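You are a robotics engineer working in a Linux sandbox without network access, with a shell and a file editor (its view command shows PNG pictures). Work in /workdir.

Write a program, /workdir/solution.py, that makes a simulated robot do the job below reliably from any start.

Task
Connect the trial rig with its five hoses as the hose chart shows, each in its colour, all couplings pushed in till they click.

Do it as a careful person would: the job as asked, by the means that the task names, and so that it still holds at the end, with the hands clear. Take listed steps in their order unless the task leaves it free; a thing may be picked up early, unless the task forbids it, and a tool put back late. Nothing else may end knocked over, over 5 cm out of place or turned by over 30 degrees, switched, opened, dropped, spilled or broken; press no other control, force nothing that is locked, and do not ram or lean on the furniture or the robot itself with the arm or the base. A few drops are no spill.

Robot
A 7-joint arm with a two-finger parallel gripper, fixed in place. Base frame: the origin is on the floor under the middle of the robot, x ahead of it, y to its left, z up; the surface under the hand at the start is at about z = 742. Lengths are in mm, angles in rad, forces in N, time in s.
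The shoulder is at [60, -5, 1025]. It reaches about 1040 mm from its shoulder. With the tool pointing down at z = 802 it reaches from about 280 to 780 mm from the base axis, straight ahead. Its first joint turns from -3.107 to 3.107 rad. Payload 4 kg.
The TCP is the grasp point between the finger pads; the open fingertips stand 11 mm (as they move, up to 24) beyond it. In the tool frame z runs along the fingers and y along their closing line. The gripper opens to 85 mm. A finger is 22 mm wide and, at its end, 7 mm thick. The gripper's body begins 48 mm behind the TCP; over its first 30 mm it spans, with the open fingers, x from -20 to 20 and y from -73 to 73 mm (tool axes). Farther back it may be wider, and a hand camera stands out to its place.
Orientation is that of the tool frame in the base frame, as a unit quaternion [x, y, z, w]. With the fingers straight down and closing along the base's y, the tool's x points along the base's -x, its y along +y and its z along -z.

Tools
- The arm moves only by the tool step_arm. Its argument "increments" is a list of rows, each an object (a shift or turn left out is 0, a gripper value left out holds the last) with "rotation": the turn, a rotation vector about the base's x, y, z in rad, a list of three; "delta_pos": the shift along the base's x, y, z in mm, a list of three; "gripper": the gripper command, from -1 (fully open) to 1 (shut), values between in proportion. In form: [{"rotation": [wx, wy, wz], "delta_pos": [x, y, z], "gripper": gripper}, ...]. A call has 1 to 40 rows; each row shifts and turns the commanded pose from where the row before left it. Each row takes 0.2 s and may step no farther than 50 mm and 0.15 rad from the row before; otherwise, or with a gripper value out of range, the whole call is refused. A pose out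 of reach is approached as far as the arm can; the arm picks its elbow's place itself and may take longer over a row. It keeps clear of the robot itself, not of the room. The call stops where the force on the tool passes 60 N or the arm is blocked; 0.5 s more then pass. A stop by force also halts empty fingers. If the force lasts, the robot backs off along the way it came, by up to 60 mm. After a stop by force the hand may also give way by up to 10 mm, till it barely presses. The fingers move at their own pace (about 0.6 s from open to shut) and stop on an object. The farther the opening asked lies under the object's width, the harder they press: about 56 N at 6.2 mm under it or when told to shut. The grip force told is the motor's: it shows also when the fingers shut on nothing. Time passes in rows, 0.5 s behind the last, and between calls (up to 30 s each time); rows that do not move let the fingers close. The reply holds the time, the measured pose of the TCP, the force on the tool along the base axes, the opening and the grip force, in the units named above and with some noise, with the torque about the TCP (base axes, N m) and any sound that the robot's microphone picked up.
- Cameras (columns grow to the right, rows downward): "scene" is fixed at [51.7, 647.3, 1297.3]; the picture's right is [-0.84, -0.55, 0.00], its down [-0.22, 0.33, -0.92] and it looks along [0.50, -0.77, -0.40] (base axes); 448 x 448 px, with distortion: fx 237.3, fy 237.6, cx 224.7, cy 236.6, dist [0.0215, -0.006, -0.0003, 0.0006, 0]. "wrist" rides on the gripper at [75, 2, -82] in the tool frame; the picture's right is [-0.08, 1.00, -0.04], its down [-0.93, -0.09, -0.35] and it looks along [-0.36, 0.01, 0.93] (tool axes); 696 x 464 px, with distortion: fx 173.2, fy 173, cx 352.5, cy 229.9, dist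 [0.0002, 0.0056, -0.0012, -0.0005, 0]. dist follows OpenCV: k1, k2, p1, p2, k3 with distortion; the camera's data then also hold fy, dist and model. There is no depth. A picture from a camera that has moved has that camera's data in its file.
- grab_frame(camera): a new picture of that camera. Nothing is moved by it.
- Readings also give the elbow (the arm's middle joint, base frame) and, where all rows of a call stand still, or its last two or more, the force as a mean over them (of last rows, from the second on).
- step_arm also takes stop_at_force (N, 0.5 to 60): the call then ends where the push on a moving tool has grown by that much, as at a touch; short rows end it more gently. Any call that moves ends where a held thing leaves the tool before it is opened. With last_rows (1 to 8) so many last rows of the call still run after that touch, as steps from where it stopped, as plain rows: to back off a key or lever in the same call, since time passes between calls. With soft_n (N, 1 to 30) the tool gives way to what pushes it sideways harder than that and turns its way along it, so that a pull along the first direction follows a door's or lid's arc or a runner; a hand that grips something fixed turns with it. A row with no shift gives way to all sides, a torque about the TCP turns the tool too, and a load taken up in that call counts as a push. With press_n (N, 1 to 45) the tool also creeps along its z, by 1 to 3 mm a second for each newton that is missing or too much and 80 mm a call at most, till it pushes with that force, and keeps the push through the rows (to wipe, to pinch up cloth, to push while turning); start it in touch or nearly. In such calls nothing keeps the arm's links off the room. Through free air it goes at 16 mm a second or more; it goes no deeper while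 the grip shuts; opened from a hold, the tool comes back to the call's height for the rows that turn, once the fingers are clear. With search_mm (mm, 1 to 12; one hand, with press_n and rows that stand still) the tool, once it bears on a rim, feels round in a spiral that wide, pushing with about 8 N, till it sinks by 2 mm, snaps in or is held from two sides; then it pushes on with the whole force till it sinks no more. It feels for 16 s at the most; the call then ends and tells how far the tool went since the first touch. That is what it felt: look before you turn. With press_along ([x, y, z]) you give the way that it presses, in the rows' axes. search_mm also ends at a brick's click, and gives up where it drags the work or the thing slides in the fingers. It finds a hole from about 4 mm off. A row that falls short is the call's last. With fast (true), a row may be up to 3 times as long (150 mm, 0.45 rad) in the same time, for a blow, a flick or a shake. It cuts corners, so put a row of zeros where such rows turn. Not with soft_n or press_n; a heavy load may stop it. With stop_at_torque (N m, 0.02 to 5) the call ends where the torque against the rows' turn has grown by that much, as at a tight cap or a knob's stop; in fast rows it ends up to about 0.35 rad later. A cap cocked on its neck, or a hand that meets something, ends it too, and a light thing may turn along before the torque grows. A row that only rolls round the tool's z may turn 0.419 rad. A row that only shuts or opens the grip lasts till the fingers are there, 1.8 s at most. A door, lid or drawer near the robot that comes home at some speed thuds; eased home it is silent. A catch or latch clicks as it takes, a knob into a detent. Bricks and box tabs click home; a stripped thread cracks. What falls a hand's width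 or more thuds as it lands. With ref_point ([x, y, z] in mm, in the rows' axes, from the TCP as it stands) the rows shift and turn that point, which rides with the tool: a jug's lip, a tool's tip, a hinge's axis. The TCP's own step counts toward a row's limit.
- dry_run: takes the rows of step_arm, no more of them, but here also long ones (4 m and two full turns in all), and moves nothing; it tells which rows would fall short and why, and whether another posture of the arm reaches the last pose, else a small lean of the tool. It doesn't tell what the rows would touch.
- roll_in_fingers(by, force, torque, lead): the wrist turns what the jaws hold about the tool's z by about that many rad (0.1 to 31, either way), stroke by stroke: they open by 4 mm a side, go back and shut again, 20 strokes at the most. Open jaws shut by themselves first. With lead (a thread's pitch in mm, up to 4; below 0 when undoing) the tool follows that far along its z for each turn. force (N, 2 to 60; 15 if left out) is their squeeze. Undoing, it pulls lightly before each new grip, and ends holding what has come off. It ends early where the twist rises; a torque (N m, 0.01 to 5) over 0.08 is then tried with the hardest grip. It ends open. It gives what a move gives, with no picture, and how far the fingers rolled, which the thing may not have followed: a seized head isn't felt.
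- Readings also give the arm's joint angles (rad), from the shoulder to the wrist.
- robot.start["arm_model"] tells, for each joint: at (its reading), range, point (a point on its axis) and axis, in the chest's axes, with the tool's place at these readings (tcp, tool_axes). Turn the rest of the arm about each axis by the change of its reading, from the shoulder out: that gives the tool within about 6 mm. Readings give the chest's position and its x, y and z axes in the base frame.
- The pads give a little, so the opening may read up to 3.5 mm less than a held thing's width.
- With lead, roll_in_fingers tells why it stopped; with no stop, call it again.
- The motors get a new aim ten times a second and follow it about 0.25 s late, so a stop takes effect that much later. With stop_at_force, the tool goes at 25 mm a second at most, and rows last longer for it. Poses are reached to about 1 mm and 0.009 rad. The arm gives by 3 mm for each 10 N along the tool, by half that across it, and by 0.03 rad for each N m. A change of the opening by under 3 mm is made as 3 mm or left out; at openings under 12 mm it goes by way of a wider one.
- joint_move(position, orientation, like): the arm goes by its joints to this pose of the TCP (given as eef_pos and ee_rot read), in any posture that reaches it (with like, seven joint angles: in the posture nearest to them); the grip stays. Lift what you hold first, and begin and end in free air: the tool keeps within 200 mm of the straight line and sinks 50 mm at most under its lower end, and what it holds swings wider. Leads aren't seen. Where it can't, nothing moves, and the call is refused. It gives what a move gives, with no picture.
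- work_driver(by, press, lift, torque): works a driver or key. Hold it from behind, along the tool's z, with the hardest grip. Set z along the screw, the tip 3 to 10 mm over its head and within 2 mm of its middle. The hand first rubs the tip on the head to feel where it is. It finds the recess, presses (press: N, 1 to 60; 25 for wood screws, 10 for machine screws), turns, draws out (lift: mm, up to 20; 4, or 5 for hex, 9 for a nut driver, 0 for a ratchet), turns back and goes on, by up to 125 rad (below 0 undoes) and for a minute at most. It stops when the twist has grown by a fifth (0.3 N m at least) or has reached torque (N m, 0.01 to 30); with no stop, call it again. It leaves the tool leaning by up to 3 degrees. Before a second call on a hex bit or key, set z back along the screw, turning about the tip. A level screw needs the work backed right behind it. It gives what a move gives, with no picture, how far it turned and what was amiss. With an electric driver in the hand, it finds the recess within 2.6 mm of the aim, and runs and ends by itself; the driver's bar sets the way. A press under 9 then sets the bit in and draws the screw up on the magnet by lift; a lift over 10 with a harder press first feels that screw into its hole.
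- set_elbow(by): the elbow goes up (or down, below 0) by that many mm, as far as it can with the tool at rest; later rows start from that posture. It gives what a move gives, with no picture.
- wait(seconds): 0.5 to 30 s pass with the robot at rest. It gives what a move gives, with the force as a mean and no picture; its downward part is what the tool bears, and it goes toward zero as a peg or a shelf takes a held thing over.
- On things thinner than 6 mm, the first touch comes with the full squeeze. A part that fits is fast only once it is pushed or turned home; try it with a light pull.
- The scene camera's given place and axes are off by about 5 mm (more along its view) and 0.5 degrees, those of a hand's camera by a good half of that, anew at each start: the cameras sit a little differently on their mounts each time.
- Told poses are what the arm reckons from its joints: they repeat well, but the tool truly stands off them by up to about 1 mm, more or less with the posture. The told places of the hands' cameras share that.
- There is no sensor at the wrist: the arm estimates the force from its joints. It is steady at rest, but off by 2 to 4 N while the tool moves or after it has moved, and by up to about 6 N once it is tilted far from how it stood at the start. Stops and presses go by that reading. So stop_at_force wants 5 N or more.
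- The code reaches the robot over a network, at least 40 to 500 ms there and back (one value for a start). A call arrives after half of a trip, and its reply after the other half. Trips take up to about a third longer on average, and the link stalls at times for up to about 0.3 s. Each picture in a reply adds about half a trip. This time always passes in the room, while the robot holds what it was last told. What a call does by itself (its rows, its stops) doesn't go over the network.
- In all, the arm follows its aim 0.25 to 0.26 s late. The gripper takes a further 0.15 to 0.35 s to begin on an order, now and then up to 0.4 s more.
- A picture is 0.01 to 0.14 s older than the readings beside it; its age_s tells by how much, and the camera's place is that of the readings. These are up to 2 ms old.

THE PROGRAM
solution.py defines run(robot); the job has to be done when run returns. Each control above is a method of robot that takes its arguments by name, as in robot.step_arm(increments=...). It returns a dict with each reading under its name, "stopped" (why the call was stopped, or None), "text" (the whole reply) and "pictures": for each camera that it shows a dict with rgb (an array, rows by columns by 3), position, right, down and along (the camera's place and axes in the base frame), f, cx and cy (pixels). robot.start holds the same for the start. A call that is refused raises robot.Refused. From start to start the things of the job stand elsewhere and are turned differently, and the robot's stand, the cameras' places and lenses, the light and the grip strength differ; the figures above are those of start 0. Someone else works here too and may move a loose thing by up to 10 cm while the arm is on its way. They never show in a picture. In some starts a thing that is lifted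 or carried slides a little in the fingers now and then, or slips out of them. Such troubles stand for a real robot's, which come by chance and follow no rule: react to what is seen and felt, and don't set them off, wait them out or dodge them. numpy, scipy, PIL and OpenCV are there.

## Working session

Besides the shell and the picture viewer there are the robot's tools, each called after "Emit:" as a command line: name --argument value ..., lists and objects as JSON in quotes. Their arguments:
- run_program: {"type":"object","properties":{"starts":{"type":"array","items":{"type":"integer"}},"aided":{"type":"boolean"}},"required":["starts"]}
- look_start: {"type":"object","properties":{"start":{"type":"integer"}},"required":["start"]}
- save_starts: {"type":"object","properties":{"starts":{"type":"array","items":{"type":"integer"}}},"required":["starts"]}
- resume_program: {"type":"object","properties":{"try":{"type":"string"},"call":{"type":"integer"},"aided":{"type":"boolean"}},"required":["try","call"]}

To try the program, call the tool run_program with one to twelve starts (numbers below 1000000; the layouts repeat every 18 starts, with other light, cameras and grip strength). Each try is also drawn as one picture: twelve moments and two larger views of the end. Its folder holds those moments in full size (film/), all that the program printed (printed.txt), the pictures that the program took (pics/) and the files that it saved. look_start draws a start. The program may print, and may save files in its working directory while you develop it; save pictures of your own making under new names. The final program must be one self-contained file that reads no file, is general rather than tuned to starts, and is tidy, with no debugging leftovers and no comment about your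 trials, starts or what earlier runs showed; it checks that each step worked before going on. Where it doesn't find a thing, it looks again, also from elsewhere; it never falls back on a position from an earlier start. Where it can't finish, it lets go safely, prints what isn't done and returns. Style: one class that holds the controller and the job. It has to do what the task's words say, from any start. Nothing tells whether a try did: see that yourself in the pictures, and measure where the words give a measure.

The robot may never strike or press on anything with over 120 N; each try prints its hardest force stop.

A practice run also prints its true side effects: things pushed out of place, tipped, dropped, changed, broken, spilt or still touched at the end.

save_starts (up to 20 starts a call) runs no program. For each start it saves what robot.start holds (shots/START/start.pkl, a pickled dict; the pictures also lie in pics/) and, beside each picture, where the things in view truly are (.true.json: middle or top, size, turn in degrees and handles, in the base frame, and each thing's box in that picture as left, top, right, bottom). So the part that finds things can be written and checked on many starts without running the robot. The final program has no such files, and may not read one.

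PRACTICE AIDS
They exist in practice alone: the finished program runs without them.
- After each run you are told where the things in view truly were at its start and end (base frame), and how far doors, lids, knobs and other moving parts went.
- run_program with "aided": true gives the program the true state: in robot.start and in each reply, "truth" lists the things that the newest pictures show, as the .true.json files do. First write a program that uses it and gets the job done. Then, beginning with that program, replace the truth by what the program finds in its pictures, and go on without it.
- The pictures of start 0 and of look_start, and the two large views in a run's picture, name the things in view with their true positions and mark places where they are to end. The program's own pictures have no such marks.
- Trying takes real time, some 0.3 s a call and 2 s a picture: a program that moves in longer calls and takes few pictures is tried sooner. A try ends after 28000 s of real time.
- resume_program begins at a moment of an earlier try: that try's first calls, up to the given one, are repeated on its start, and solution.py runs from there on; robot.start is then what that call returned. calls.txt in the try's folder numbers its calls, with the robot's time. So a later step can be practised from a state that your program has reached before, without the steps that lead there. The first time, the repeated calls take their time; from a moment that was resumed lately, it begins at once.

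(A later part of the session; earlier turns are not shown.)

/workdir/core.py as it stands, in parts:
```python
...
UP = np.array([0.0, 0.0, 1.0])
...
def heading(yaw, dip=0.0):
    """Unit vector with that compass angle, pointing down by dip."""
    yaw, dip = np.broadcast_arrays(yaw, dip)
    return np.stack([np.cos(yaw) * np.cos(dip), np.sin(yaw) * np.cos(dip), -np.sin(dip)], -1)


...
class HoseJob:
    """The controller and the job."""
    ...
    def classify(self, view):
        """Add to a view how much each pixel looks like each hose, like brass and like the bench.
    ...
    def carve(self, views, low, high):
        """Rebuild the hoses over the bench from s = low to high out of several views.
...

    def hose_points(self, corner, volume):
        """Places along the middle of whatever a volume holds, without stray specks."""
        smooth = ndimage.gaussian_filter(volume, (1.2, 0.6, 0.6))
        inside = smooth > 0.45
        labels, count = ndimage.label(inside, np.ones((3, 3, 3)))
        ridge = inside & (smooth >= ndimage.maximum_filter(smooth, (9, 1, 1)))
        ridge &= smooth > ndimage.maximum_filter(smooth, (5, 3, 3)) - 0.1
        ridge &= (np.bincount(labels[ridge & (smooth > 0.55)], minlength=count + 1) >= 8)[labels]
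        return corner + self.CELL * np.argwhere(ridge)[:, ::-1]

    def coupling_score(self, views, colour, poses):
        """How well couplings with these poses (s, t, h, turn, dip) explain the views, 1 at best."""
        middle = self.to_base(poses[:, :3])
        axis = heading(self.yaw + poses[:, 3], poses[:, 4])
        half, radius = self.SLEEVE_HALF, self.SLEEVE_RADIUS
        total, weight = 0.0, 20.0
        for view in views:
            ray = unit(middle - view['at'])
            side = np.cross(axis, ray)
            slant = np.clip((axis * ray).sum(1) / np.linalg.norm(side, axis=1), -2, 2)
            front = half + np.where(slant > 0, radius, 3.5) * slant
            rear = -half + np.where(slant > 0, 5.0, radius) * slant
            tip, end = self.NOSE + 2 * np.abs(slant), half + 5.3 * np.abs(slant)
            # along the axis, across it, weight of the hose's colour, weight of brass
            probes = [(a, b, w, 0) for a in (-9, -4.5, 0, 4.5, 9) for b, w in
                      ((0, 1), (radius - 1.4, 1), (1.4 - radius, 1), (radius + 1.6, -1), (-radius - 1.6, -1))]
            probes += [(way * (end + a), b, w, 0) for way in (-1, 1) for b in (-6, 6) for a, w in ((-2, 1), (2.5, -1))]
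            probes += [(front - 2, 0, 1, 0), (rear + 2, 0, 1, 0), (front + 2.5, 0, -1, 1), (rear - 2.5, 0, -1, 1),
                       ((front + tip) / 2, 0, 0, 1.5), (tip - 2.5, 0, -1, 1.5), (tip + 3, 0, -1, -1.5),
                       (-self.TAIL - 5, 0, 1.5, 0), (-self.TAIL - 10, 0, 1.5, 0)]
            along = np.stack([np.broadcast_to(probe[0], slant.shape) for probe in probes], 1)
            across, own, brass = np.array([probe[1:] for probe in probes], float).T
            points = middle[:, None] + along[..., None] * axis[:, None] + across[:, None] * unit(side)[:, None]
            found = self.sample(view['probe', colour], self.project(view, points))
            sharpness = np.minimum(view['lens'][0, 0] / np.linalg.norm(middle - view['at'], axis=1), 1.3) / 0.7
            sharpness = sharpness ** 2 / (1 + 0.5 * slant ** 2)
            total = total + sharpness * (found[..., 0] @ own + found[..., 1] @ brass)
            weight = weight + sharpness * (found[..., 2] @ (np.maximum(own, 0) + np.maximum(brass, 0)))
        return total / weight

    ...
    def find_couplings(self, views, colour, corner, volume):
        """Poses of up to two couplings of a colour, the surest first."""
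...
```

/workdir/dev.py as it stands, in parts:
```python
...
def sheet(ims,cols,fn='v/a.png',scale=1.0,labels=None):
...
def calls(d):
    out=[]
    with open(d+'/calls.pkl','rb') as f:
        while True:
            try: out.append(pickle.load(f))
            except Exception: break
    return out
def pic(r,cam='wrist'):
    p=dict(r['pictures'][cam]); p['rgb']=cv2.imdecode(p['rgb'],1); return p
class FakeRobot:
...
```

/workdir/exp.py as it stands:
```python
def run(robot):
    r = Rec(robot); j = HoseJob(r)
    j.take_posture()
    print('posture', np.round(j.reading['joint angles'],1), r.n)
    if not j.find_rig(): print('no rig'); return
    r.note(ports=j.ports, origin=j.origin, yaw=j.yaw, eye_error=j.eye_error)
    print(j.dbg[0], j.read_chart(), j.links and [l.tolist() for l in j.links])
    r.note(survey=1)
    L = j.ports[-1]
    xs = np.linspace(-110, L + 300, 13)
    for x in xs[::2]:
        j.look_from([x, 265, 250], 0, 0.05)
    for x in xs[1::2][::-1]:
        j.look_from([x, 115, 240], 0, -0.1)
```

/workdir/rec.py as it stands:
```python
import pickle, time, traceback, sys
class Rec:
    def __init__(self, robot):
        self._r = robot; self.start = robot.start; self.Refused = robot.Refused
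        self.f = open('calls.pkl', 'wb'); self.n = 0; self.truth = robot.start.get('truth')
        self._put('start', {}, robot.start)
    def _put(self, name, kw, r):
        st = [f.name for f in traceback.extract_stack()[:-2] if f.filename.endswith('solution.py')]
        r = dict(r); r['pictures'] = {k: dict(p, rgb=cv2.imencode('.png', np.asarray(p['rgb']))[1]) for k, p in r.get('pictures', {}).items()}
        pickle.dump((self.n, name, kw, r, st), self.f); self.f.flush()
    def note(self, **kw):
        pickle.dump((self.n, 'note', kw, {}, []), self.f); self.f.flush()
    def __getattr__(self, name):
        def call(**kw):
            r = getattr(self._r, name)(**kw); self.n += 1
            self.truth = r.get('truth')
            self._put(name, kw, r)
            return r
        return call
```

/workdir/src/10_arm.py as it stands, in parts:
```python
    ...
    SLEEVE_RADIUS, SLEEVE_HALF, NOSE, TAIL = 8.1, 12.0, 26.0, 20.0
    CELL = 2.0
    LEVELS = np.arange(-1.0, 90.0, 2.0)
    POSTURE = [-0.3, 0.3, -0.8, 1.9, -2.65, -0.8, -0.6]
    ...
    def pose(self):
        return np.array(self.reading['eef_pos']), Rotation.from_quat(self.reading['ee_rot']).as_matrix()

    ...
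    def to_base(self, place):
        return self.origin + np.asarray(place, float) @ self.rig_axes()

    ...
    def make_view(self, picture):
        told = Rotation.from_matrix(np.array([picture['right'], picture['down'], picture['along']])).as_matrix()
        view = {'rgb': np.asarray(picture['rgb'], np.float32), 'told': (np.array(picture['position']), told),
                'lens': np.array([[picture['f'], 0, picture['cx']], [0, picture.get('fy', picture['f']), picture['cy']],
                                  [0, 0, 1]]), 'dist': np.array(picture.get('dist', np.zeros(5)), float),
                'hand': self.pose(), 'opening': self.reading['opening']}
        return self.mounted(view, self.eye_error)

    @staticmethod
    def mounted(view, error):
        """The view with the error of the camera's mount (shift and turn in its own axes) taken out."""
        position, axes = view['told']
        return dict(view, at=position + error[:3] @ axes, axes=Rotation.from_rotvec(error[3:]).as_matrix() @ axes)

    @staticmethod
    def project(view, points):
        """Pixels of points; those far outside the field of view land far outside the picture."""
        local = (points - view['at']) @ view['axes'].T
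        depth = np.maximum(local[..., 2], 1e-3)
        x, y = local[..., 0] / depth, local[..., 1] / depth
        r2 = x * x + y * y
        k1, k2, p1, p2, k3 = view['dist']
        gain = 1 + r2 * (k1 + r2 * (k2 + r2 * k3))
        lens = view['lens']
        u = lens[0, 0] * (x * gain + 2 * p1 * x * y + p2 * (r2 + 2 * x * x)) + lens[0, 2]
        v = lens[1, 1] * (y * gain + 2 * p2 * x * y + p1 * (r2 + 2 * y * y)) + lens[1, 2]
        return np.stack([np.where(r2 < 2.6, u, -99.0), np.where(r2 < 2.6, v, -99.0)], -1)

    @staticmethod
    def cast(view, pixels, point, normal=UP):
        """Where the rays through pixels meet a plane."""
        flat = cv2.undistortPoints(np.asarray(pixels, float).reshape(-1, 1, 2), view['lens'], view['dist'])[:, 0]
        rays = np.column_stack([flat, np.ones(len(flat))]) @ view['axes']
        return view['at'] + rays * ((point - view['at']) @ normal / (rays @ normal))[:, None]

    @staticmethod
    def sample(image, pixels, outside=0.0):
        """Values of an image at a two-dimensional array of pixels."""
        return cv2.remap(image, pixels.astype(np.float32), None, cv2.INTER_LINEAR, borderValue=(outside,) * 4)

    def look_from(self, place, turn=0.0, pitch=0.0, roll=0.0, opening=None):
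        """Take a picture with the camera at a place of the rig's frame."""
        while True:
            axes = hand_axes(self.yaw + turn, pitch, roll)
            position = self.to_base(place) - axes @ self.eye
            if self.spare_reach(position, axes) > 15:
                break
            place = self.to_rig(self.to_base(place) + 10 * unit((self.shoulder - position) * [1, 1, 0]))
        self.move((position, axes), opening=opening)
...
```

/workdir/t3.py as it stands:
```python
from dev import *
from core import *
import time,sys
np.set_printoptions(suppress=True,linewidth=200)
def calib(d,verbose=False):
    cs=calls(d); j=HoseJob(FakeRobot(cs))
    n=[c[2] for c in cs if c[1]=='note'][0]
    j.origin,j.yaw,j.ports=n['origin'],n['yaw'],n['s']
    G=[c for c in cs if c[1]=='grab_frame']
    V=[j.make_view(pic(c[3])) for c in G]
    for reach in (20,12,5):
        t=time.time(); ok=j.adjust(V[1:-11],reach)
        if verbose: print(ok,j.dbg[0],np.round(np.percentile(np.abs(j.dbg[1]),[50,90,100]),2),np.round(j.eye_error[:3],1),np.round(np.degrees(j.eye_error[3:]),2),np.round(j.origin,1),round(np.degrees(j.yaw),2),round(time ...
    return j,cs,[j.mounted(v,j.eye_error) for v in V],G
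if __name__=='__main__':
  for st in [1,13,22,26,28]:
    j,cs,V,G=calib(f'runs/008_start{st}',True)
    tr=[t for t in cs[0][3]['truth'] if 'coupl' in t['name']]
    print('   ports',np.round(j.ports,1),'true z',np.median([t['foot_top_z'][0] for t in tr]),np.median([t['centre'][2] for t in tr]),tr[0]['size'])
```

Emit:
run_program --starts '[0,2,3,5,8,9]' --aided true

```text
start 0: the program ran to its end; ended at 100 s after 57 calls; force stops 0; side effects: none; picture: runs/009_start0/film.png
truly, at the start (base frame, mm): yellow hose middle [729.0, 117.0, 746.0]; yellow coupling middle [836.0, 87.0, 751.0], turned -125.0 degrees; yellow coupling middle [750.0, 5.0, 751.0], turned -151.0 degrees; green hose middle [551.0, 29.0, 746.0]; green coupling middle [651.0, -14.0, 751.0], turned -129.0 degrees; green coupling middle [570.0, -76.0, 751.0], turned -150.0 degrees; red hose middle [520.0, -142.0, 746.0]; red coupling middle [622.0, -145.0, 751.0], turned -109.0 degrees; red coupling middle [602.0, -202.0, 751.0], turned -109.0 degrees; blue hose middle [420.0, -209.0, 746.0]; blue coupling middle [526.0, -229.0, 751.0], turned -119.0 degrees; blue coupling middle [475.0, -296.0, 751.0], turned -123.0 degrees; white hose middle [317.0, -339.0, 746.0]; white coupling middle [420.0, -356.0, 751.0], turned -117.0 degrees; white coupling middle [367.0, -437.0, 751.0], turned -146.0 degrees
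truly, at the end (base frame, mm): yellow hose middle [729.0, 117.0, 746.0]; yellow coupling middle [836.0, 87.0, 751.0], turned -125.0 degrees; yellow coupling middle [750.0, 5.0, 751.0], turned -151.0 degrees; green hose middle [551.0, 29.0, 746.0]; green coupling middle [651.0, -14.0, 751.0], turned -129.0 degrees; green coupling middle [570.0, -76.0, 751.0], turned -150.0 degrees; red hose middle [520.0, -142.0, 746.0]; red coupling middle [622.0, -145.0, 751.0], turned -109.0 degrees; red coupling middle [602.0, -202.0, 751.0], turned -109.0 degrees; blue hose middle [420.0, -209.0, 746.0]; blue coupling middle [526.0, -229.0, 751.0], turned -119.0 degrees; blue coupling middle [475.0, -296.0, 751.0], turned -123.0 degrees; white hose middle [317.0, -339.0, 746.0]; white coupling middle [420.0, -356.0, 751.0], turned -117.0 degrees
posture [ 0.1 -0.2 -0.3  2.1 -2.5 -0.5 -0.9] 3
[2, 4, 4, 6, 5, 7, 5, 5, 4, 2] True [[0, 3], [1, 4], [6, 8], [2, 5], [7, 9]]

start 2: the program ran to its end; ended at 84 s after 53 calls; force stops 0; side effects: none; picture: runs/009_start2/film.png
truly, at the start (base frame, mm): yellow hose middle [366.0, 317.0, 733.0]; yellow coupling middle [456.0, 358.0, 744.0], turned -83.0 degrees; yellow coupling middle [466.0, 281.0, 744.0], turned -104.0 degrees; green hose middle [399.0, 171.0, 741.0]; green coupling middle [500.0, 177.0, 744.0], turned -105.0 degrees; green coupling middle [484.0, 114.0, 744.0], turned -107.0 degrees; red hose middle [502.0, 157.0, 739.0]; red coupling middle [601.0, 137.0, 744.0], turned -119.0 degrees; red coupling middle [573.0, 84.0, 744.0], turned -119.0 degrees; blue hose middle [477.0, -94.0, 745.0]; blue coupling middle [572.0, -95.0, 744.0], turned -113.0 degrees; blue coupling middle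 [567.0, -115.0, 744.0], turned -77.0 degrees; white hose middle [422.0, -148.0, 743.0]; white coupling middle [519.0, -167.0, 745.0], turned -117.0 degrees; white coupling middle [495.0, -214.0, 744.0], turned -103.0 degrees
truly, at the end (base frame, mm): yellow hose middle [366.0, 317.0, 733.0]; yellow coupling middle [456.0, 358.0, 744.0], turned -83.0 degrees; yellow coupling middle [466.0, 281.0, 744.0], turned -104.0 degrees; green hose middle [399.0, 171.0, 741.0]; green coupling middle [500.0, 177.0, 744.0], turned -105.0 degrees; green coupling middle [484.0, 114.0, 744.0], turned -107.0 degrees; red hose middle [502.0, 157.0, 739.0]; red coupling middle [601.0, 137.0, 744.0], turned -119.0 degrees; red coupling middle [573.0, 84.0, 744.0], turned -119.0 degrees; blue hose middle [477.0, -94.0, 745.0]; white hose middle [422.0, -148.0, 743.0]
posture [ 0.  -0.1 -0.3  2.  -3.1 -0.9 -0.4] 1
[3, 4, 5, 6, 6, 8, 6, 5, 5, 3] True [[0, 3], [2, 5], [6, 8], [1, 4], [7, 9]]

start 3: the program ran to its end; ended at 90 s after 53 calls; force stops 0; side effects: none; picture: runs/009_start3/film.png
truly, at the start (base frame, mm): yellow hose middle [556.0, 324.0, 736.0]; yellow coupling middle [625.0, 398.0, 740.0], turned -60.0 degrees; yellow coupling middle [655.0, 346.0, 740.0], turned -60.0 degrees; green hose middle [527.0, 244.0, 739.0]; green coupling middle [620.0, 282.0, 741.0], turned -86.0 degrees; green coupling middle [627.0, 217.0, 740.0], turned -88.0 degrees; red hose middle [441.0, 98.0, 736.0]; red coupling middle [529.0, 152.0, 740.0], turned -79.0 degrees; red coupling middle [544.0, 67.0, 740.0], turned -90.0 degrees; blue hose middle [502.0, -1.0, 736.0]; blue coupling middle [596.0, -33.0, 740.0], turned -128.0 degrees; blue coupling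 middle [564.0, -80.0, 740.0], turned -123.0 degrees; white hose middle [465.0, -175.0, 736.0]; white coupling middle [557.0, -108.0, 740.0], turned -63.0 degrees; white coupling middle [557.0, -242.0, 740.0], turned -113.0 degrees
truly, at the end (base frame, mm): yellow hose middle [556.0, 324.0, 736.0]; yellow coupling middle [625.0, 398.0, 740.0], turned -60.0 degrees; yellow coupling middle [655.0, 346.0, 740.0], turned -60.0 degrees; green hose middle [527.0, 244.0, 739.0]; green coupling middle [620.0, 282.0, 741.0], turned -86.0 degrees; green coupling middle [627.0, 217.0, 740.0], turned -88.0 degrees; red hose middle [441.0, 98.0, 736.0]; red coupling middle [529.0, 152.0, 740.0], turned -79.0 degrees; red coupling middle [544.0, 67.0, 740.0], turned -90.0 degrees; blue hose middle [502.0, -1.0, 736.0]; blue coupling middle [596.0, -33.0, 740.0], turned -128.0 degrees; blue coupling middle [564.0, -80.0, 740.0], turned -123.0 degrees; white hose middle [465.0, -175.0, 736.0]
posture [ 0.1 -0.1 -0.3  2.  -3.  -0.9 -0.4] 1
[2, 4, 5, 6, 6, 6, 6, 6, 4, 2] True [[0, 3], [1, 4], [2, 5], [6, 8], [7, 9]]

start 5: the program ran to its end; ended at 71 s after 53 calls; force stops 0; side effects: none; picture: runs/009_start5/film.png
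truly, at the start (base frame, mm): yellow hose middle [419.0, 515.0, 734.0]; yellow coupling middle [507.0, 553.0, 739.0], turned -82.0 degrees; yellow coupling middle [516.0, 526.0, 739.0], turned -69.0 degrees; green hose middle [376.0, 417.0, 734.0]; green coupling middle [476.0, 403.0, 739.0], turned -115.0 degrees; green coupling middle [451.0, 349.0, 739.0], turned -115.0 degrees; red hose middle [446.0, 197.0, 734.0]; red coupling middle [528.0, 254.0, 739.0], turned -75.0 degrees; red coupling middle [549.0, 193.0, 739.0], turned -74.0 degrees; blue hose middle [384.0, 160.0, 737.0]; blue coupling middle [478.0, 188.0, 739.0], turned -90.0 degrees; blue coupling middle [482.0, 143.0, 739.0], turned -83.0 degrees; white hose middle [454.0, -94.0, 734.0]; white coupling middle [550.0, -60.0, 739.0], turned -94.0 degrees; white coupling middle [548.0, -118.0, 739.0], turned -73.0 degrees
truly, at the end (base frame, mm): yellow hose middle [419.0, 515.0, 734.0]; yellow coupling middle [507.0, 553.0, 739.0], turned -82.0 degrees; yellow coupling middle [516.0, 526.0, 739.0], turned -69.0 degrees; green hose middle [376.0, 417.0, 734.0]; green coupling middle [476.0, 403.0, 739.0], turned -115.0 degrees; green coupling middle [451.0, 349.0, 739.0], turned -115.0 degrees; red hose middle [446.0, 197.0, 734.0]; red coupling middle [528.0, 254.0, 739.0], turned -75.0 degrees; red coupling middle [549.0, 193.0, 739.0], turned -74.0 degrees; blue hose middle [384.0, 160.0, 737.0]; blue coupling middle [478.0, 188.0, 739.0], turned -90.0 degrees; blue coupling middle [482.0, 143.0, 739.0], turned -83.0 degrees; white hose middle [454.0, -94.0, 734.0]; white coupling middle [550.0, -60.0, 739.0], turned -94.0 degrees; white coupling middle [548.0, -118.0, 739.0], turned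 -73.0 degrees
posture [ 0.  -0.1 -0.3  2.  -3.1 -0.9 -0.4] 1
[3, 5, 5, 6, 7, 9, 8, 6, 5, 3] True [[0, 3], [6, 8], [2, 5], [1, 4], [7, 9]]

start 8: the program ran to its end; ended at 83 s after 53 calls; force stops 0; side effects: none; picture: runs/009_start8/film.png
truly, at the start (base frame, mm): yellow hose middle [366.0, 406.0, 751.0]; yellow coupling middle [453.0, 452.0, 755.0], turned -80.0 degrees; yellow coupling middle [467.0, 408.0, 755.0], turned -72.0 degrees; green hose middle [328.0, 301.0, 756.0]; green coupling middle [419.0, 308.0, 756.0], turned 105.0 degrees; green coupling middle [418.0, 275.0, 757.0], turned 63.0 degrees; red hose middle [414.0, 139.0, 751.0]; red coupling middle [496.0, 200.0, 755.0], turned -71.0 degrees; red coupling middle [516.0, 143.0, 755.0], turned -71.0 degrees; blue hose middle [437.0, -58.0, 753.0]; blue coupling middle [490.0, 26.0, 755.0], turned -50.0 degrees; blue coupling middle [529.0, -13.0, 755.0], turned -48.0 degrees; white hose middle [467.0, -89.0, 753.0]; white coupling middle [566.0, -87.0, 756.0], turned -105.0 degrees; white coupling middle [558.0, -121.0, 755.0], turned -92.0 degrees
truly, at the end (base frame, mm): yellow hose middle [366.0, 406.0, 751.0]; yellow coupling middle [453.0, 452.0, 755.0], turned -80.0 degrees; yellow coupling middle [467.0, 408.0, 755.0], turned -72.0 degrees; green hose middle [328.0, 301.0, 756.0]; green coupling middle [419.0, 308.0, 756.0], turned 105.0 degrees; green coupling middle [418.0, 275.0, 757.0], turned 63.0 degrees; red hose middle [414.0, 139.0, 751.0]; red coupling middle [496.0, 200.0, 755.0], turned -71.0 degrees; red coupling middle [516.0, 143.0, 755.0], turned -71.0 degrees; blue hose middle [437.0, -58.0, 753.0]; blue coupling middle [490.0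, 26.0, 755.0], turned -50.0 degrees; blue coupling middle [529.0, -13.0, 755.0], turned -48.0 degrees; white hose middle [467.0, -89.0, 753.0]; white coupling middle [566.0, -87.0, 756.0], turned -105.0 degrees; white coupling middle [558.0, -121.0, 755.0], turned -92.0 degrees
posture [ 0.  -0.1 -0.3  2.  -3.  -0.9 -0.4] 1
[3, 3, 5, 6, 6, 4, 6, 5, 4, 3] True [[0, 3], [2, 5], [6, 8], [1, 4], [7, 9]]

start 9: the program ran to its end; ended at 73 s after 55 calls; force stops 0; side effects: none; picture: runs/009_start9/film.png
truly, at the start (base frame, mm): yellow hose middle [349.0, 542.0, 743.0]; yellow coupling middle [446.0, 546.0, 748.0], turned -102.0 degrees; yellow coupling middle [442.0, 519.0, 748.0], turned -91.0 degrees; green hose middle [320.0, 408.0, 743.0]; green coupling middle [421.0, 404.0, 748.0], turned -110.0 degrees; green coupling middle [401.0, 347.0, 748.0], turned -110.0 degrees; red hose middle [298.0, 234.0, 743.0]; red coupling middle [393.0, 283.0, 748.0], turned -80.0 degrees; red coupling middle [396.0, 199.0, 748.0], turned -90.0 degrees; blue hose middle [307.0, 93.0, 749.0]; blue coupling middle [392.0, 129.0, 750.0], turned 125.0 degrees; blue coupling middle [398.0, 104.0, 748.0], turned 83.0 degrees; white hose middle [382.0, -10.0, 743.0]; white coupling middle [472.0, 33.0, 748.0], turned -83.0 degrees; white coupling middle [484.0, -22.0, 748.0], turned -80.0 degrees
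truly, at the end (base frame, mm): yellow hose middle [349.0, 542.0, 743.0]; yellow coupling middle [446.0, 546.0, 748.0], turned -102.0 degrees; yellow coupling middle [442.0, 519.0, 748.0], turned -91.0 degrees; green hose middle [320.0, 408.0, 743.0]; green coupling middle [421.0, 404.0, 748.0], turned -110.0 degrees; green coupling middle [401.0, 347.0, 748.0], turned -110.0 degrees; red hose middle [298.0, 234.0, 743.0]; red coupling middle [393.0, 283.0, 748.0], turned -80.0 degrees; red coupling middle [396.0, 199.0, 748.0], turned -90.0 degrees; blue hose middle [307.0, 93.0, 749.0]; blue coupling middle [392.0, 129.0, 750.0], turned 125.0 degrees; blue coupling middle [398.0, 104.0, 748.0], turned 83.0 degrees; white hose middle [382.0, -10.0, 743.0]; white coupling middle [472.0, 33.0, 748.0], turned -83.0 degrees; white coupling middle [484.0, -22.0, 748.0], turned -80.0 degrees
posture [ 0.1 -0.1 -0.3  2.  -3.1 -0.9 -0.4] 2
[2, 4, 5, 6, 7, 5, 6, 5, 4, 2] True [[0, 3], [1, 4], [6, 8], [2, 5], [7, 9]]
```

```bash
cd /workdir && python3 - <<'EOF'
s=open('src/40_see.py').read()
a=s.index('    def hose_points('); b=s.index('    def coupling_score(')
s=s[:a]+s[b:]
s=s.rstrip('\n')+'''

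    @staticmethod
    def axis_of(pose):
        """The way that a coupling of pose (s, t, h, turn, dip) points, in the rig's frame."""
        return heading(pose[..., 3], pose[..., 4])[..., [1, 0, 2]] * [-1, -1, 1]

    def along(self, pose, distance):
        """Places on a coupling's axis, counted from the middle of its sleeve toward its nose."""
        return pose[:3] + np.multiply.outer(distance, self.axis_of(pose))

    def trace(self, corner, volume, start, goal=None):
        """Follow a hose from one coupling's tail, to the other's if that is known. Returns poses that point to start."""
        stride, count = self.STRIDE, round(self.HOSE_LENGTH / self.STRIDE)
        volume = ndimage.gaussian_filter(volume, 0.6)
        bends = np.array(list(itertools.product(np.linspace(-0.42, 0.42, 7), (-0.2, 0, 0.2))))
        paths, merit = np.r_[self.along(start, -self.TAIL), start[3:5]][None, None], np.zeros(1)
        best, best_merit = paths[0], -np.inf
        for done in range(1, count + (1 if goal is None else 7)):
            parent = np.repeat(np.arange(len(paths)), len(bends))
            poses, bend = paths[parent, -1], np.tile(bends, (len(paths), 1))
            poses[:, 3:] += bend
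            poses[:, :3] -= stride * self.axis_of(poses)
            inside = ndimage.map_coordinates(volume, ((poses[:, :3] - corner) / self.CELL).T[::-1], order=1, mode='nearest')
            merit = merit[parent] + inside - 0.6 - bend ** 2 @ [0.6, 1.5] - 0.001 * np.abs(poses[:, 2] - 3)
            rank = merit
            if goal is not None:
                gap = np.linalg.norm(poses[:, :3] - self.along(goal, -self.TAIL), axis=1)
                rank = merit - 0.1 * np.maximum(gap - stride * (count + 6 - done), 0)
            order = np.argsort(-rank)
            cells = np.round(poses[order, :4] / [2.5, 2.5, 2.5, 0.2]) @ [1, 1e3, 1e6, 1e9]
            keep = order[np.sort(np.unique(cells, return_index=True)[1])[:400]]
            paths, merit = np.concatenate([paths[parent[keep]], poses[keep, None]], 1), merit[keep]
            if done >= count - (0 if goal is None else 6):
                final = merit if goal is None else merit - 0.3 * gap[keep] - 3 * self.axis_of(poses[keep]) @ self.axis_of(goal)
                if final.max() > best_merit:
                    best, best_merit = paths[final.argmax()], final.max()
        return best

'''
open('src/40_see.py','w').write(s)
s=open('src/10_arm.py').read()
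s=s.replace("    CELL = 2.0\n","    HOSE_LENGTH, HOSE_RADIUS = 300.0, 3.0\n    CELL, STRIDE = 2.0, 6.0\n")
open('src/10_arm.py','w').write(s)
EOF
python3 build.py rec.py exp.py
cat > lib.py <<'EOF'
from dev import *
from core import *
import time,sys
np.set_printoptions(suppress=True,linewidth=200,precision=2)
COL=np.array([[255,230,0],[0,220,60],[255,40,40],[60,110,255],[255,255,255]])
def job(d):
    cs=calls(d); j=HoseJob(FakeRobot(cs))
    n=[c[2] for c in cs if c[1]=='note' and 'ports' in c[2]][0]
    for k,v in n.items(): setattr(j,k,v)
    return j,cs
def views(j,cs,lo=0,hi=10**9):
    V=[]
    for c in cs:
        if 'eef_pos' in c[3]: j.reading=c[3]
        if c[0]>hi: break
        if c[1]=='grab_frame' and lo<c[0]: V.append(j.make_view(pic(c[3]))); V[-1]['n']=c[0]; V[-1]['truth']=c[3].get('truth')
    return V
def err(j,k,c,truth):
    a=heading(j.yaw+c[3],c[4]); m=j.to_base(c[:3])+3*a
    T=[t for t in truth if t['name']==j.COLOURS[k]+' coupling']
    if not T: return 'no truth'
    t=min(T,key=lambda t:np.linalg.norm(t['centre']-m))
    e=m-t['centre']
    return 'ax%.1f lat%.1f z%.1f yaw%.0f dip%.0f/%d'%(e@a,e@np.cross(UP,a),e[2],(np.degrees(j.yaw+c[3])-t['yaw'])%180-90,np.degrees(c[4]),90-t['tilt'])
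EOF
cat > t8.py <<'EOF'
from lib import *
ims=[]
for st in [0,2,3,5,8,9]:
    j,cs=job(f'runs/009_start{st}')
    n=[c[0] for c in cs if c[1]=='note' and 'survey' in c[2]][0]
    V=views(j,cs,n)
    t0=time.time(); V=[j.classify(v) for v in V]; t1=time.time()
    corner,vols,bench=j.carve(V,-200,1060); t2=time.time()
    im=np.dstack([bench*70]*3).astype(np.uint8); im=cv2.resize(im,None,fx=2,fy=2)
    side=np.zeros((60,im.shape[1],3),np.uint8)
    truth=[t for v in V for t in v['truth']]
    for k,vol in enumerate(vols):
        C=j.find_couplings(V,k,corner,vol)
        P=j.trace(corner,vol,C[0],C[1])
        for p in (P[:,:3]-corner).astype(int): cv2.circle(im,(p[0],p[1]),2,COL[k].tolist(),-1); cv2.circle(side,(p[0],50-p[2]),1,COL[k].tolist(),-1)
        for c in C:
            q=j.along(c,26)-corner; p=j.along(c,-20)-corner
            cv2.arrowedLine(im,(int(p[0]),int(p[1])),(int(q[0]),int(q[1])),(255,0,255),2,tipLength=.2)
        P1=j.trace(corner,vol,C[0])
        print(st,j.COLOURS[k],len(P)-1,np.round([np.linalg.norm(Q[-1,:3]-j.along(C[1],-20)) for Q in (P,P1)]),round(P[-1,3]-P[0,3],1),' | '.join('%.2f '%c[5]+err(j,k,c,truth) for c in C))
    print('time',round(t1-t0,1),round(t2-t1,1),round(time.time()-t2,1))
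    ims.append(np.vstack([im,side]))
sheet(ims,2,scale=0.7)
EOF
python3 t8.py
```

```text
0 yellow 53 [ 1. 18.] -2.8 0.71 ax-0.2 lat-0.6 z0.3 yaw1 dip1/0 | 0.57 ax0.3 lat-0.4 z0.0 yaw-1 dip0/0
0 green 52 [ 1. 12.] -2.8 0.79 ax-0.0 lat-0.1 z0.6 yaw-0 dip1/0 | 0.78 ax0.3 lat-0.9 z0.7 yaw-1 dip-0/0
0 red 53 [ 1. 17.] -3.1 0.74 ax-0.2 lat0.4 z0.6 yaw0 dip1/0 | 0.73 ax-0.4 lat-0.2 z0.5 yaw0 dip-0/0
0 blue 52 [ 4. 16.] 3.1 0.72 ax-0.2 lat0.8 z0.9 yaw0 dip-0/0 | 0.72 ax-0.4 lat0.5 z1.1 yaw0 dip1/0
0 white 52 [ 0. 12.] 2.7 0.72 ax-1.0 lat0.1 z1.8 yaw-1 dip0/0 | 0.71 ax-1.8 lat-0.0 z2.5 yaw0 dip-0/0
time 0.8 2.1 6.6
2 yellow 56 [ 68. 263.] 0.7 0.61 ax0.5 lat0.2 z-0.1 yaw-1 dip-0/1 | 0.54 ax-0.0 lat-0.0 z1.0 yaw1 dip-5/-2
2 green 52 [ 2. 14.] 3.1 0.86 ax0.5 lat-0.4 z0.4 yaw0 dip5/5 | 0.85 ax0.8 lat-0.0 z-0.2 yaw0 dip1/0
2 red 53 [ 3. 16.] -3.2 0.85 ax0.5 lat0.1 z-0.4 yaw-0 dip-0/0 | 0.83 ax1.2 lat0.1 z-0.4 yaw0 dip0/0
2 blue 52 [ 3. 15.] 3.8 0.71 ax1.3 lat0.5 z-0.3 yaw0 dip1/0 | 0.71 ax1.5 lat0.6 z1.3 yaw-1 dip3/4
2 white 52 [ 2. 14.] -3.4 0.80 ax0.1 lat0.3 z0.9 yaw-1 dip-1/0 | 0.80 ax0.1 lat0.8 z1.6 yaw1 dip8/9
time 0.6 2.5 6.4
3 yellow 53 [ 2. 17.] -3.2 0.61 ax0.2 lat0.5 z-0.1 yaw1 dip-0/0 | 0.59 ax0.2 lat0.9 z0.3 yaw1 dip-1/0
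3 green 52 [ 1. 12.] -3.1 0.81 ax0.1 lat0.1 z-0.0 yaw-1 dip1/0 | 0.81 ax0.1 lat0.8 z-0.1 yaw0 dip5/5
3 red 53 [ 1. 17.] 2.9 0.85 ax0.6 lat0.1 z0.0 yaw-0 dip2/0 | 0.85 ax0.5 lat0.1 z0.2 yaw0 dip-1/0
3 blue 52 [ 3. 15.] -3.2 0.81 ax0.7 lat0.1 z0.7 yaw-0 dip2/0 | 0.80 ax0.5 lat-0.1 z0.7 yaw-1 dip0/0
3 white 52 [ 1. 13.] 2.1 0.75 ax-0.2 lat0.8 z1.7 yaw-2 dip1/0 | 0.74 ax-0.3 lat0.3 z1.2 yaw1 dip-1/0
time 0.6 2.3 6.0
5 yellow 53 [ 3. 17.] 3.4 0.86 ax1.3 lat0.9 z1.2 yaw1 dip2/0 | 0.85 ax1.0 lat0.5 z0.9 yaw0 dip-0/0
5 green 52 [ 1. 11.] -3.1 0.93 ax0.1 lat0.3 z1.1 yaw-0 dip0/0 | 0.93 ax0.4 lat0.6 z1.1 yaw-1 dip0/0
5 red 52 [ 4. 16.] 3.1 0.93 ax0.5 lat0.9 z0.4 yaw3 dip0/0 | 0.91 ax1.3 lat0.5 z0.7 yaw-1 dip2/0
5 blue 52 [ 2. 14.] -3.2 0.86 ax1.0 lat0.9 z0.3 yaw-1 dip-2/0 | 0.84 ax0.6 lat1.4 z0.7 yaw0 dip1/3
5 white 52 [ 1. 13.] 3.5 0.81 ax1.0 lat0.8 z1.4 yaw-0 dip-1/0 | 0.80 ax0.5 lat1.4 z1.6 yaw-1 dip0/0
time 0.6 2.4 6.2
8 yellow 53 [ 0. 17.] -3.1 0.51 ax0.4 lat-0.3 z0.7 yaw1 dip-3/0 | 0.51 ax1.1 lat0.6 z0.2 yaw0 dip-1/0
8 green 52 [ 2. 18.] 2.5 0.88 ax1.7 lat-0.2 z0.3 yaw-1 dip3/2 | 0.88 ax0.7 lat0.6 z1.2 yaw2 dip-7/-8
8 red 53 [ 1. 17.] -3.2 0.82 ax0.8 lat-0.6 z0.1 yaw0 dip-0/0 | 0.81 ax1.3 lat-0.7 z0.2 yaw1 dip-3/0
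8 blue 53 [ 1. 16.] 3.2 0.84 ax0.4 lat-0.6 z0.7 yaw-1 dip-1/0 | 0.82 ax0.5 lat-1.0 z0.9 yaw1 dip-1/0
8 white 52 [ 2. 14.] -3.4 0.81 ax0.5 lat-0.8 z2.2 yaw-1 dip-1/0 | 0.76 ax0.3 lat-1.2 z1.4 yaw0 dip2/4
time 0.6 2.0 6.4
9 yellow 53 [ 3. 15.] -3.4 0.75 ax-0.1 lat1.5 z2.8 yaw1 dip1/0 | 0.74 ax-1.1 lat1.3 z2.8 yaw0 dip0/0
9 green 52 [ 1. 13.] 3.2 0.83 ax-0.4 lat1.5 z1.1 yaw0 dip-1/0 | 0.83 ax-0.7 lat2.1 z0.8 yaw1 dip-1/0
9 red 53 [ 1. 17.] 2.9 0.79 ax1.4 lat2.3 z0.2 yaw0 dip-2/0 | 0.79 ax1.6 lat1.4 z0.4 yaw-0 dip-0/0
9 blue 53 [ 2. 16.] 3.9 0.76 ax1.1 lat2.2 z0.3 yaw-0 dip-0/4 | 0.75 ax1.6 lat1.4 z0.4 yaw-0 dip-7/-8 | 0.43 ax37.5 lat-10.1 z1.1 yaw19 dip-11/4
9 white 52 [ 3. 14.] 3.2 0.76 ax0.9 lat2.2 z1.3 yaw-0 dip-3/0 | 0.75 ax1.3 lat2.1 z0.7 yaw-0 dip-2/0
time 0.6 2.4 6.3
```

View /workdir/v/a.png

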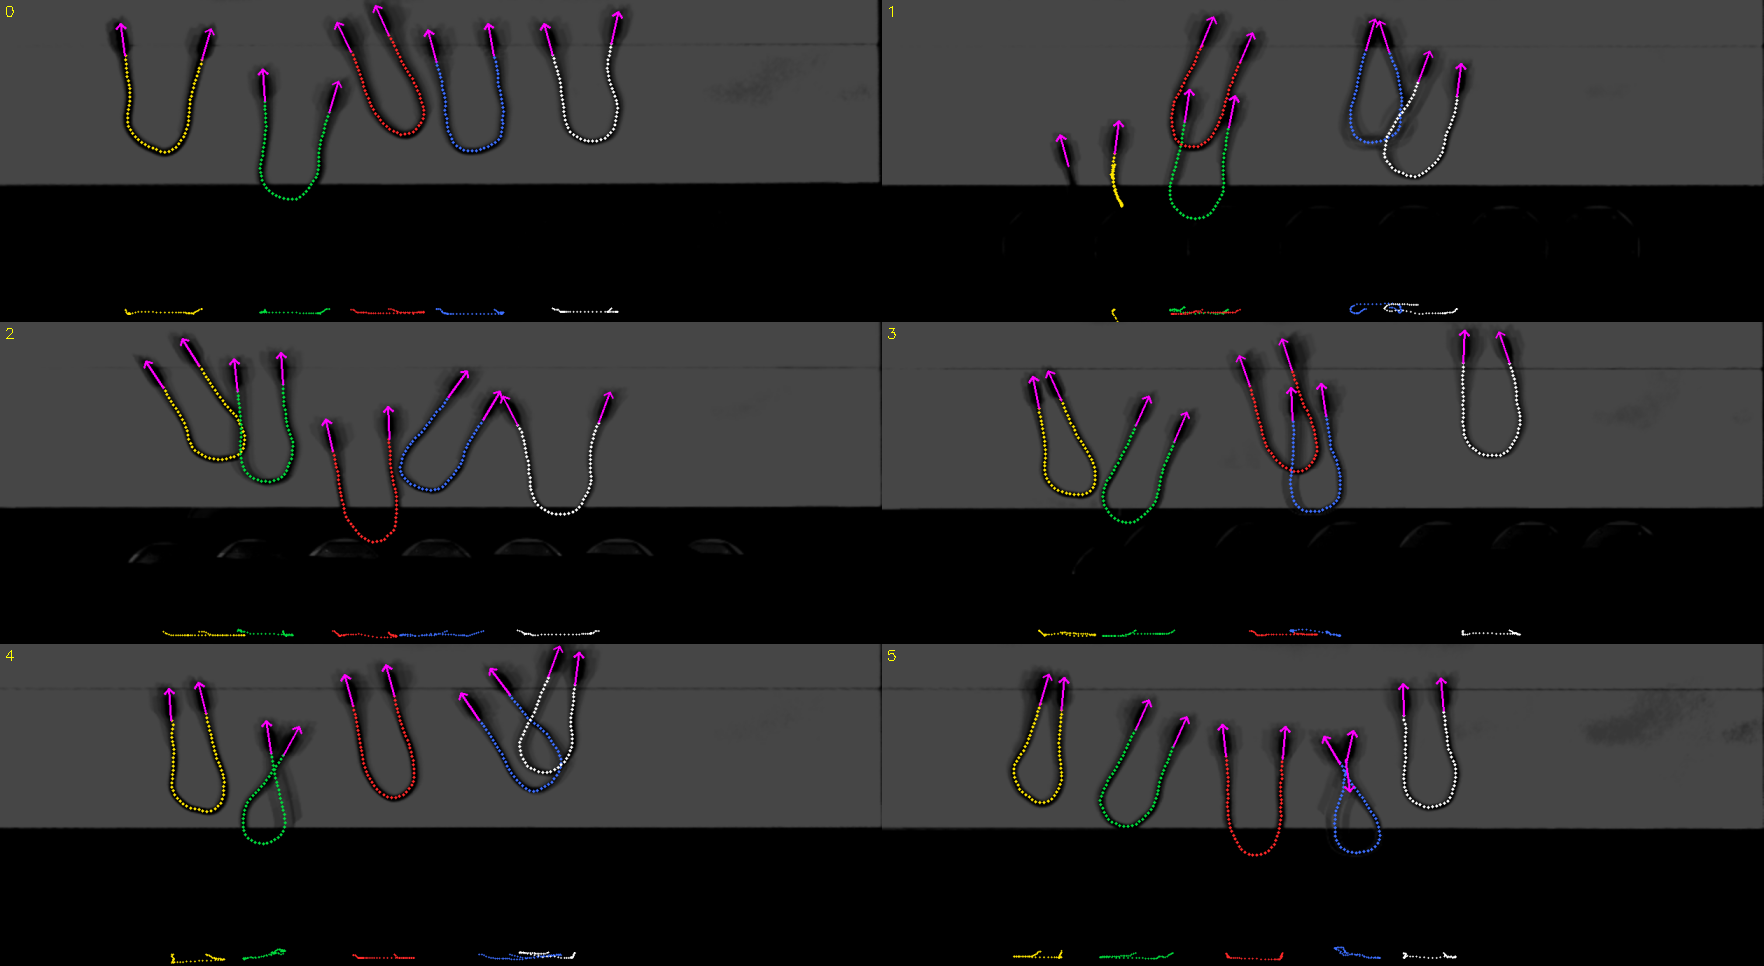

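```bash
cd /workdir && cat > t9.py <<'EOF'
from lib import *
ims=[]
for st,s0,t0 in [(2,550,150),(2,250,170),(2,100,280),(8,190,190),(8,550,110),(9,470,200),(5,400,150),(3,130,130)]:
    j,cs=job(f'runs/009_start{st}')
    n=[c[0] for c in cs if c[1]=='note' and 'survey' in c[2]][0]
    V=views(j,cs,n)[:7]
    v=min(V,key=lambda v:np.linalg.norm(v['at']-j.to_base([s0,t0,0])))
    s,t=np.meshgrid(np.arange(-110,110,.6)+s0,np.arange(-140,140,.6)+t0)
    ims.append(np.uint8(j.sample(v['rgb'],j.project(v,j.to_base(np.stack([s,t,0*s+5],-1))))))
sheet(ims,4)
EOF
python3 t9.py
```

```text
(no output)
```

View /workdir/v/a.png

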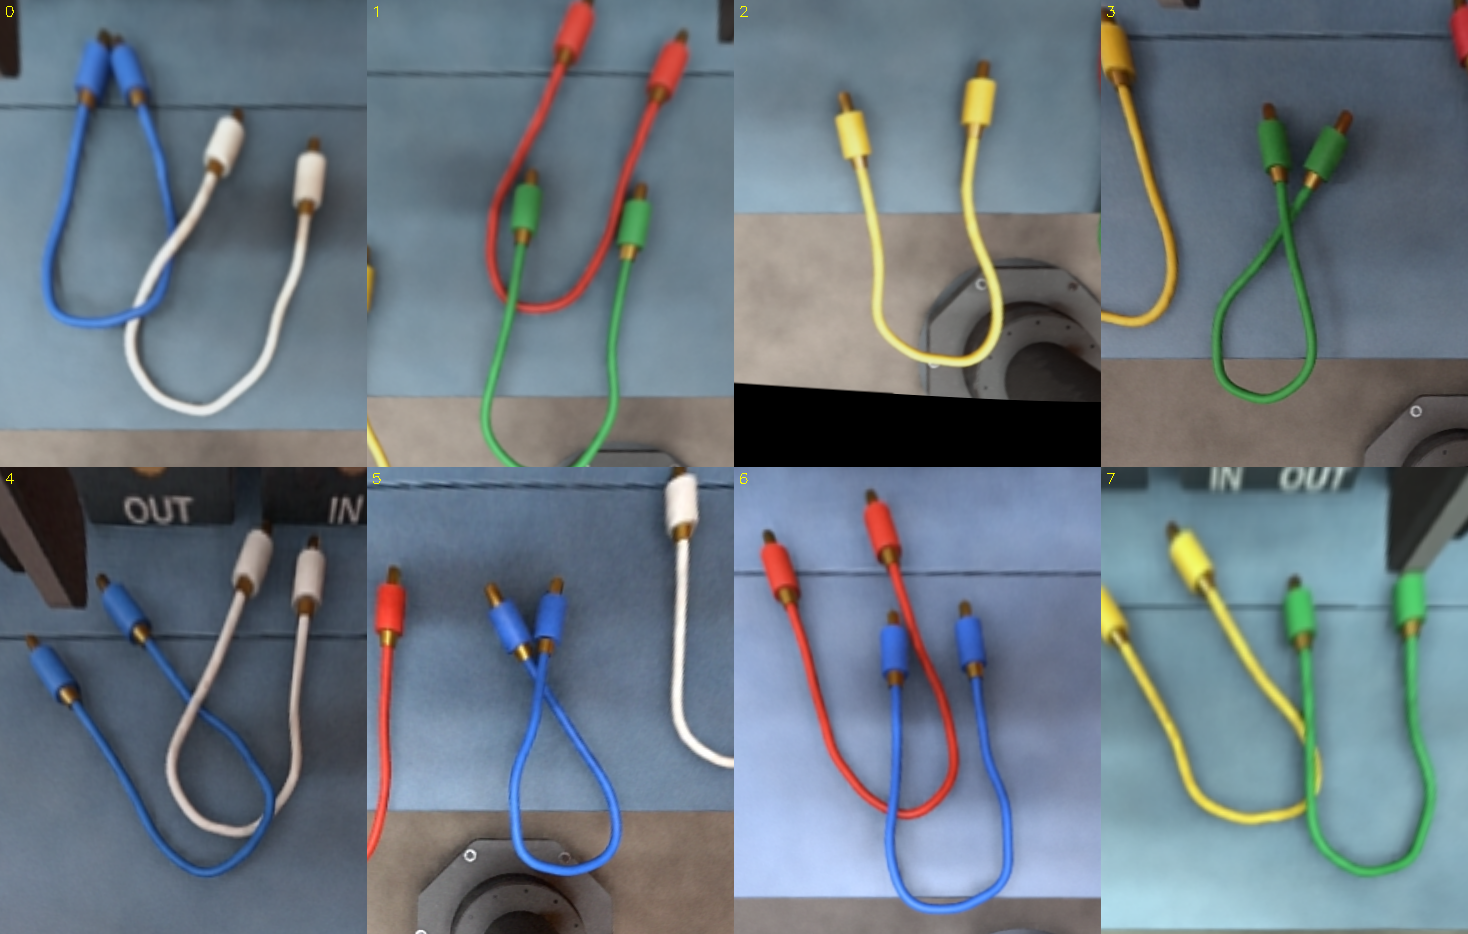

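```bash
cd /workdir && cat > t10.py <<'EOF'
from lib import *
import t3
def data():
    for st in [0,2,3,5,8,9]:
        j,cs=job(f'runs/009_start{st}')
        n=[c[0] for c in cs if c[1]=='note' and 'survey' in c[2]][0]
        yield st,j,views(j,cs,n)
    for st in [1,13,22,26,28]:
        j,cs,V,G=t3.calib(f'runs/008_start{st}')
        yield st,j,views(j,cs)[-8:]
if __name__=='__main__':
  for st,j,V in data():
    T={(t['name'],tuple(t['centre'])):t for v in V for t in v['truth'] if 'coupl' in t['name']}
    out={}
    for v in V:
        j.classify(v); rgb=cv2.GaussianBlur(v['rgb'],(0,0),.6)+10
        for t in T.values():
            a=heading(np.radians(t['yaw']+90)); a*=np.sign(a@heading(j.yaw))
            for name,off in ((t['name'][:5],[-8,-3,2]),('brass',[17,19,-19.5])):
                px=j.project(v,(t['centre']+np.outer(off,a))[None]); ok=j.sample(v['maps'][...,7],px)[0]>.99
                if np.linalg.norm(v['at']-t['centre'])>330: continue
                for c in j.sample(rgb,px)[0][ok]:
                    ti=np.log(c[[0,2]]/c[1])-j.bench_colour[:2]
                    out.setdefault(name,[]).append([np.degrees(np.arctan2(ti[1],ti[0]))%360 if name[:3]!='red' else np.degrees(np.arctan2(ti[1],ti[0])),np.hypot(*ti),c[0]/j.bench_colour[2]])
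    print(st,j.bench_colour,' '.join('%s %d %.2f'%(k[:1],*np.median(out[k],0)[:2]) for k in ('green','red c','blue ')))
    for k in ('yello','brass','white'):
        p=np.percentile(out[k],[10,50,90],axis=0).T; print('    ',k,np.round(p[0]),p[1],p[2])
EOF
python3 t10.py
```

```text
0 [ -0.03   0.2  101.66] g 228 0.93 r -13 1.14 b 137 0.56
     yello [278. 279. 280.] [0.98 1.41 1.87] [2.14 2.23 2.44]
     brass [286. 294. 301.] [0.59 0.88 1.13] [0.79 1.19 1.96]
     white [288. 293. 299.] [0.19 0.21 0.22] [2.   2.3  2.47]
2 [ -0.16   0.09 133.44] g 231 0.74 r -11 1.07 b 125 0.46
     yello [285. 287. 290.] [0.42 0.63 0.8 ] [1.89 1.99 2.13]
     brass [296. 301. 313.] [0.4  0.81 0.94] [0.79 1.19 1.86]
     white [320. 324. 330.] [0.17 0.18 0.25] [1.86 1.98 2.06]
3 [ -0.22   0.07 143.52] g 228 0.81 r -5 0.98 b 132 0.48
     yello [283. 284. 285.] [0.86 0.94 1.  ] [1.69 1.78 1.84]
     brass [293. 301. 310.] [0.44 0.75 0.89] [0.7  0.98 1.61]
     white [320. 330. 338.] [0.17 0.18 0.22] [1.65 1.77 1.86]
5 [ -0.12   0.19 145.24] g 226 0.84 r -18 1.06 b 130 0.50
     yello [279. 281. 282.] [0.95 1.13 1.52] [1.55 1.68 1.79]
     brass [286. 293. 303.] [0.56 1.03 1.21] [0.67 0.95 1.52]
     white [299. 299. 308.] [0.2  0.21 0.21] [1.41 1.6  1.64]
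8 [ -0.12   0.12 104.4 ] g 236 0.80 r -1 1.08 b 136 0.42
     yello [288. 289. 291.] [0.86 0.97 1.31] [2.11 2.23 2.45]
     brass [294. 301. 306.] [0.6  0.82 0.99] [0.88 1.41 2.07]
     white [314. 315. 316.] [0.23 0.23 0.24] [2.05 2.12 2.2 ]
9 [ -0.17   0.16 111.21] g 231 0.95 r -16 1.31 b 130 0.50
     yello [282. 283. 284.] [1.12 1.22 1.94] [1.92 2.26 2.31]
     brass [292. 300. 310.] [0.58 0.99 1.27] [0.81 1.01 1.71]
     white [313. 315. 317.] [0.22 0.25 0.28] [1.87 2.06 2.25]
1 [ -0.13   0.19 135.87] g 228 0.93 r -14 1.11 b 129 0.49
     yello [283. 285. 286.] [0.59 0.85 1.18] [1.6  1.8  1.88]
     brass [294. 300. 309.] [0.64 0.95 1.11] [0.66 1.   1.65]
     white [304. 313. 313.] [0.21 0.22 0.23] [1.79 1.79 1.81]
13 [ -0.01   0.06 148.94] g 226 0.73 r -10 0.87 b 121 0.44
     yello [280. 283. 285.] [0.61 0.75 1.  ] [1.7  1.73 1.78]
     brass [291. 299. 310.] [0.47 0.72 0.85] [0.63 0.96 1.55]
     white [269. 296. 324.] [0.06 0.07 0.16] [1.65 1.71 1.79]
22 [ -0.03   0.18 139.7 ] g 226 0.96 r -22 1.23 b 128 0.49
     yello [272. 276. 278.] [0.72 0.86 1.15] [1.9  1.95 2.13]
     brass [281. 295. 303.] [0.61 0.87 1.06] [0.74 1.11 1.83]
     white [285. 290. 298.] [0.2  0.21 0.24] [2.05 2.11 2.16]
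26 [ -0.09   0.13 115.77] g 228 0.87 r -2 1.17 b 127 0.44
     yello [281. 282. 283.] [0.89 1.24 1.37] [2.14 2.2  2.24]
     brass [291. 299. 308.] [0.54 0.97 1.12] [0.67 1.17 2.01]
     white [303. 319. 324.] [0.14 0.17 0.2 ] [2.05 2.07 2.14]
28 [ -0.22   0.03 133.44] g 228 0.64 r -20 1.11 b 110 0.46
     yello [283. 284. 288.] [0.56 0.96 1.33] [1.61 1.74 2.19]
     brass [290. 297. 310.] [0.47 0.89 1.18] [0.74 1.12 1.59]
     white [323. 328. 333.] [0.17 0.19 0.2 ] [1.78 1.82 1.83]
```

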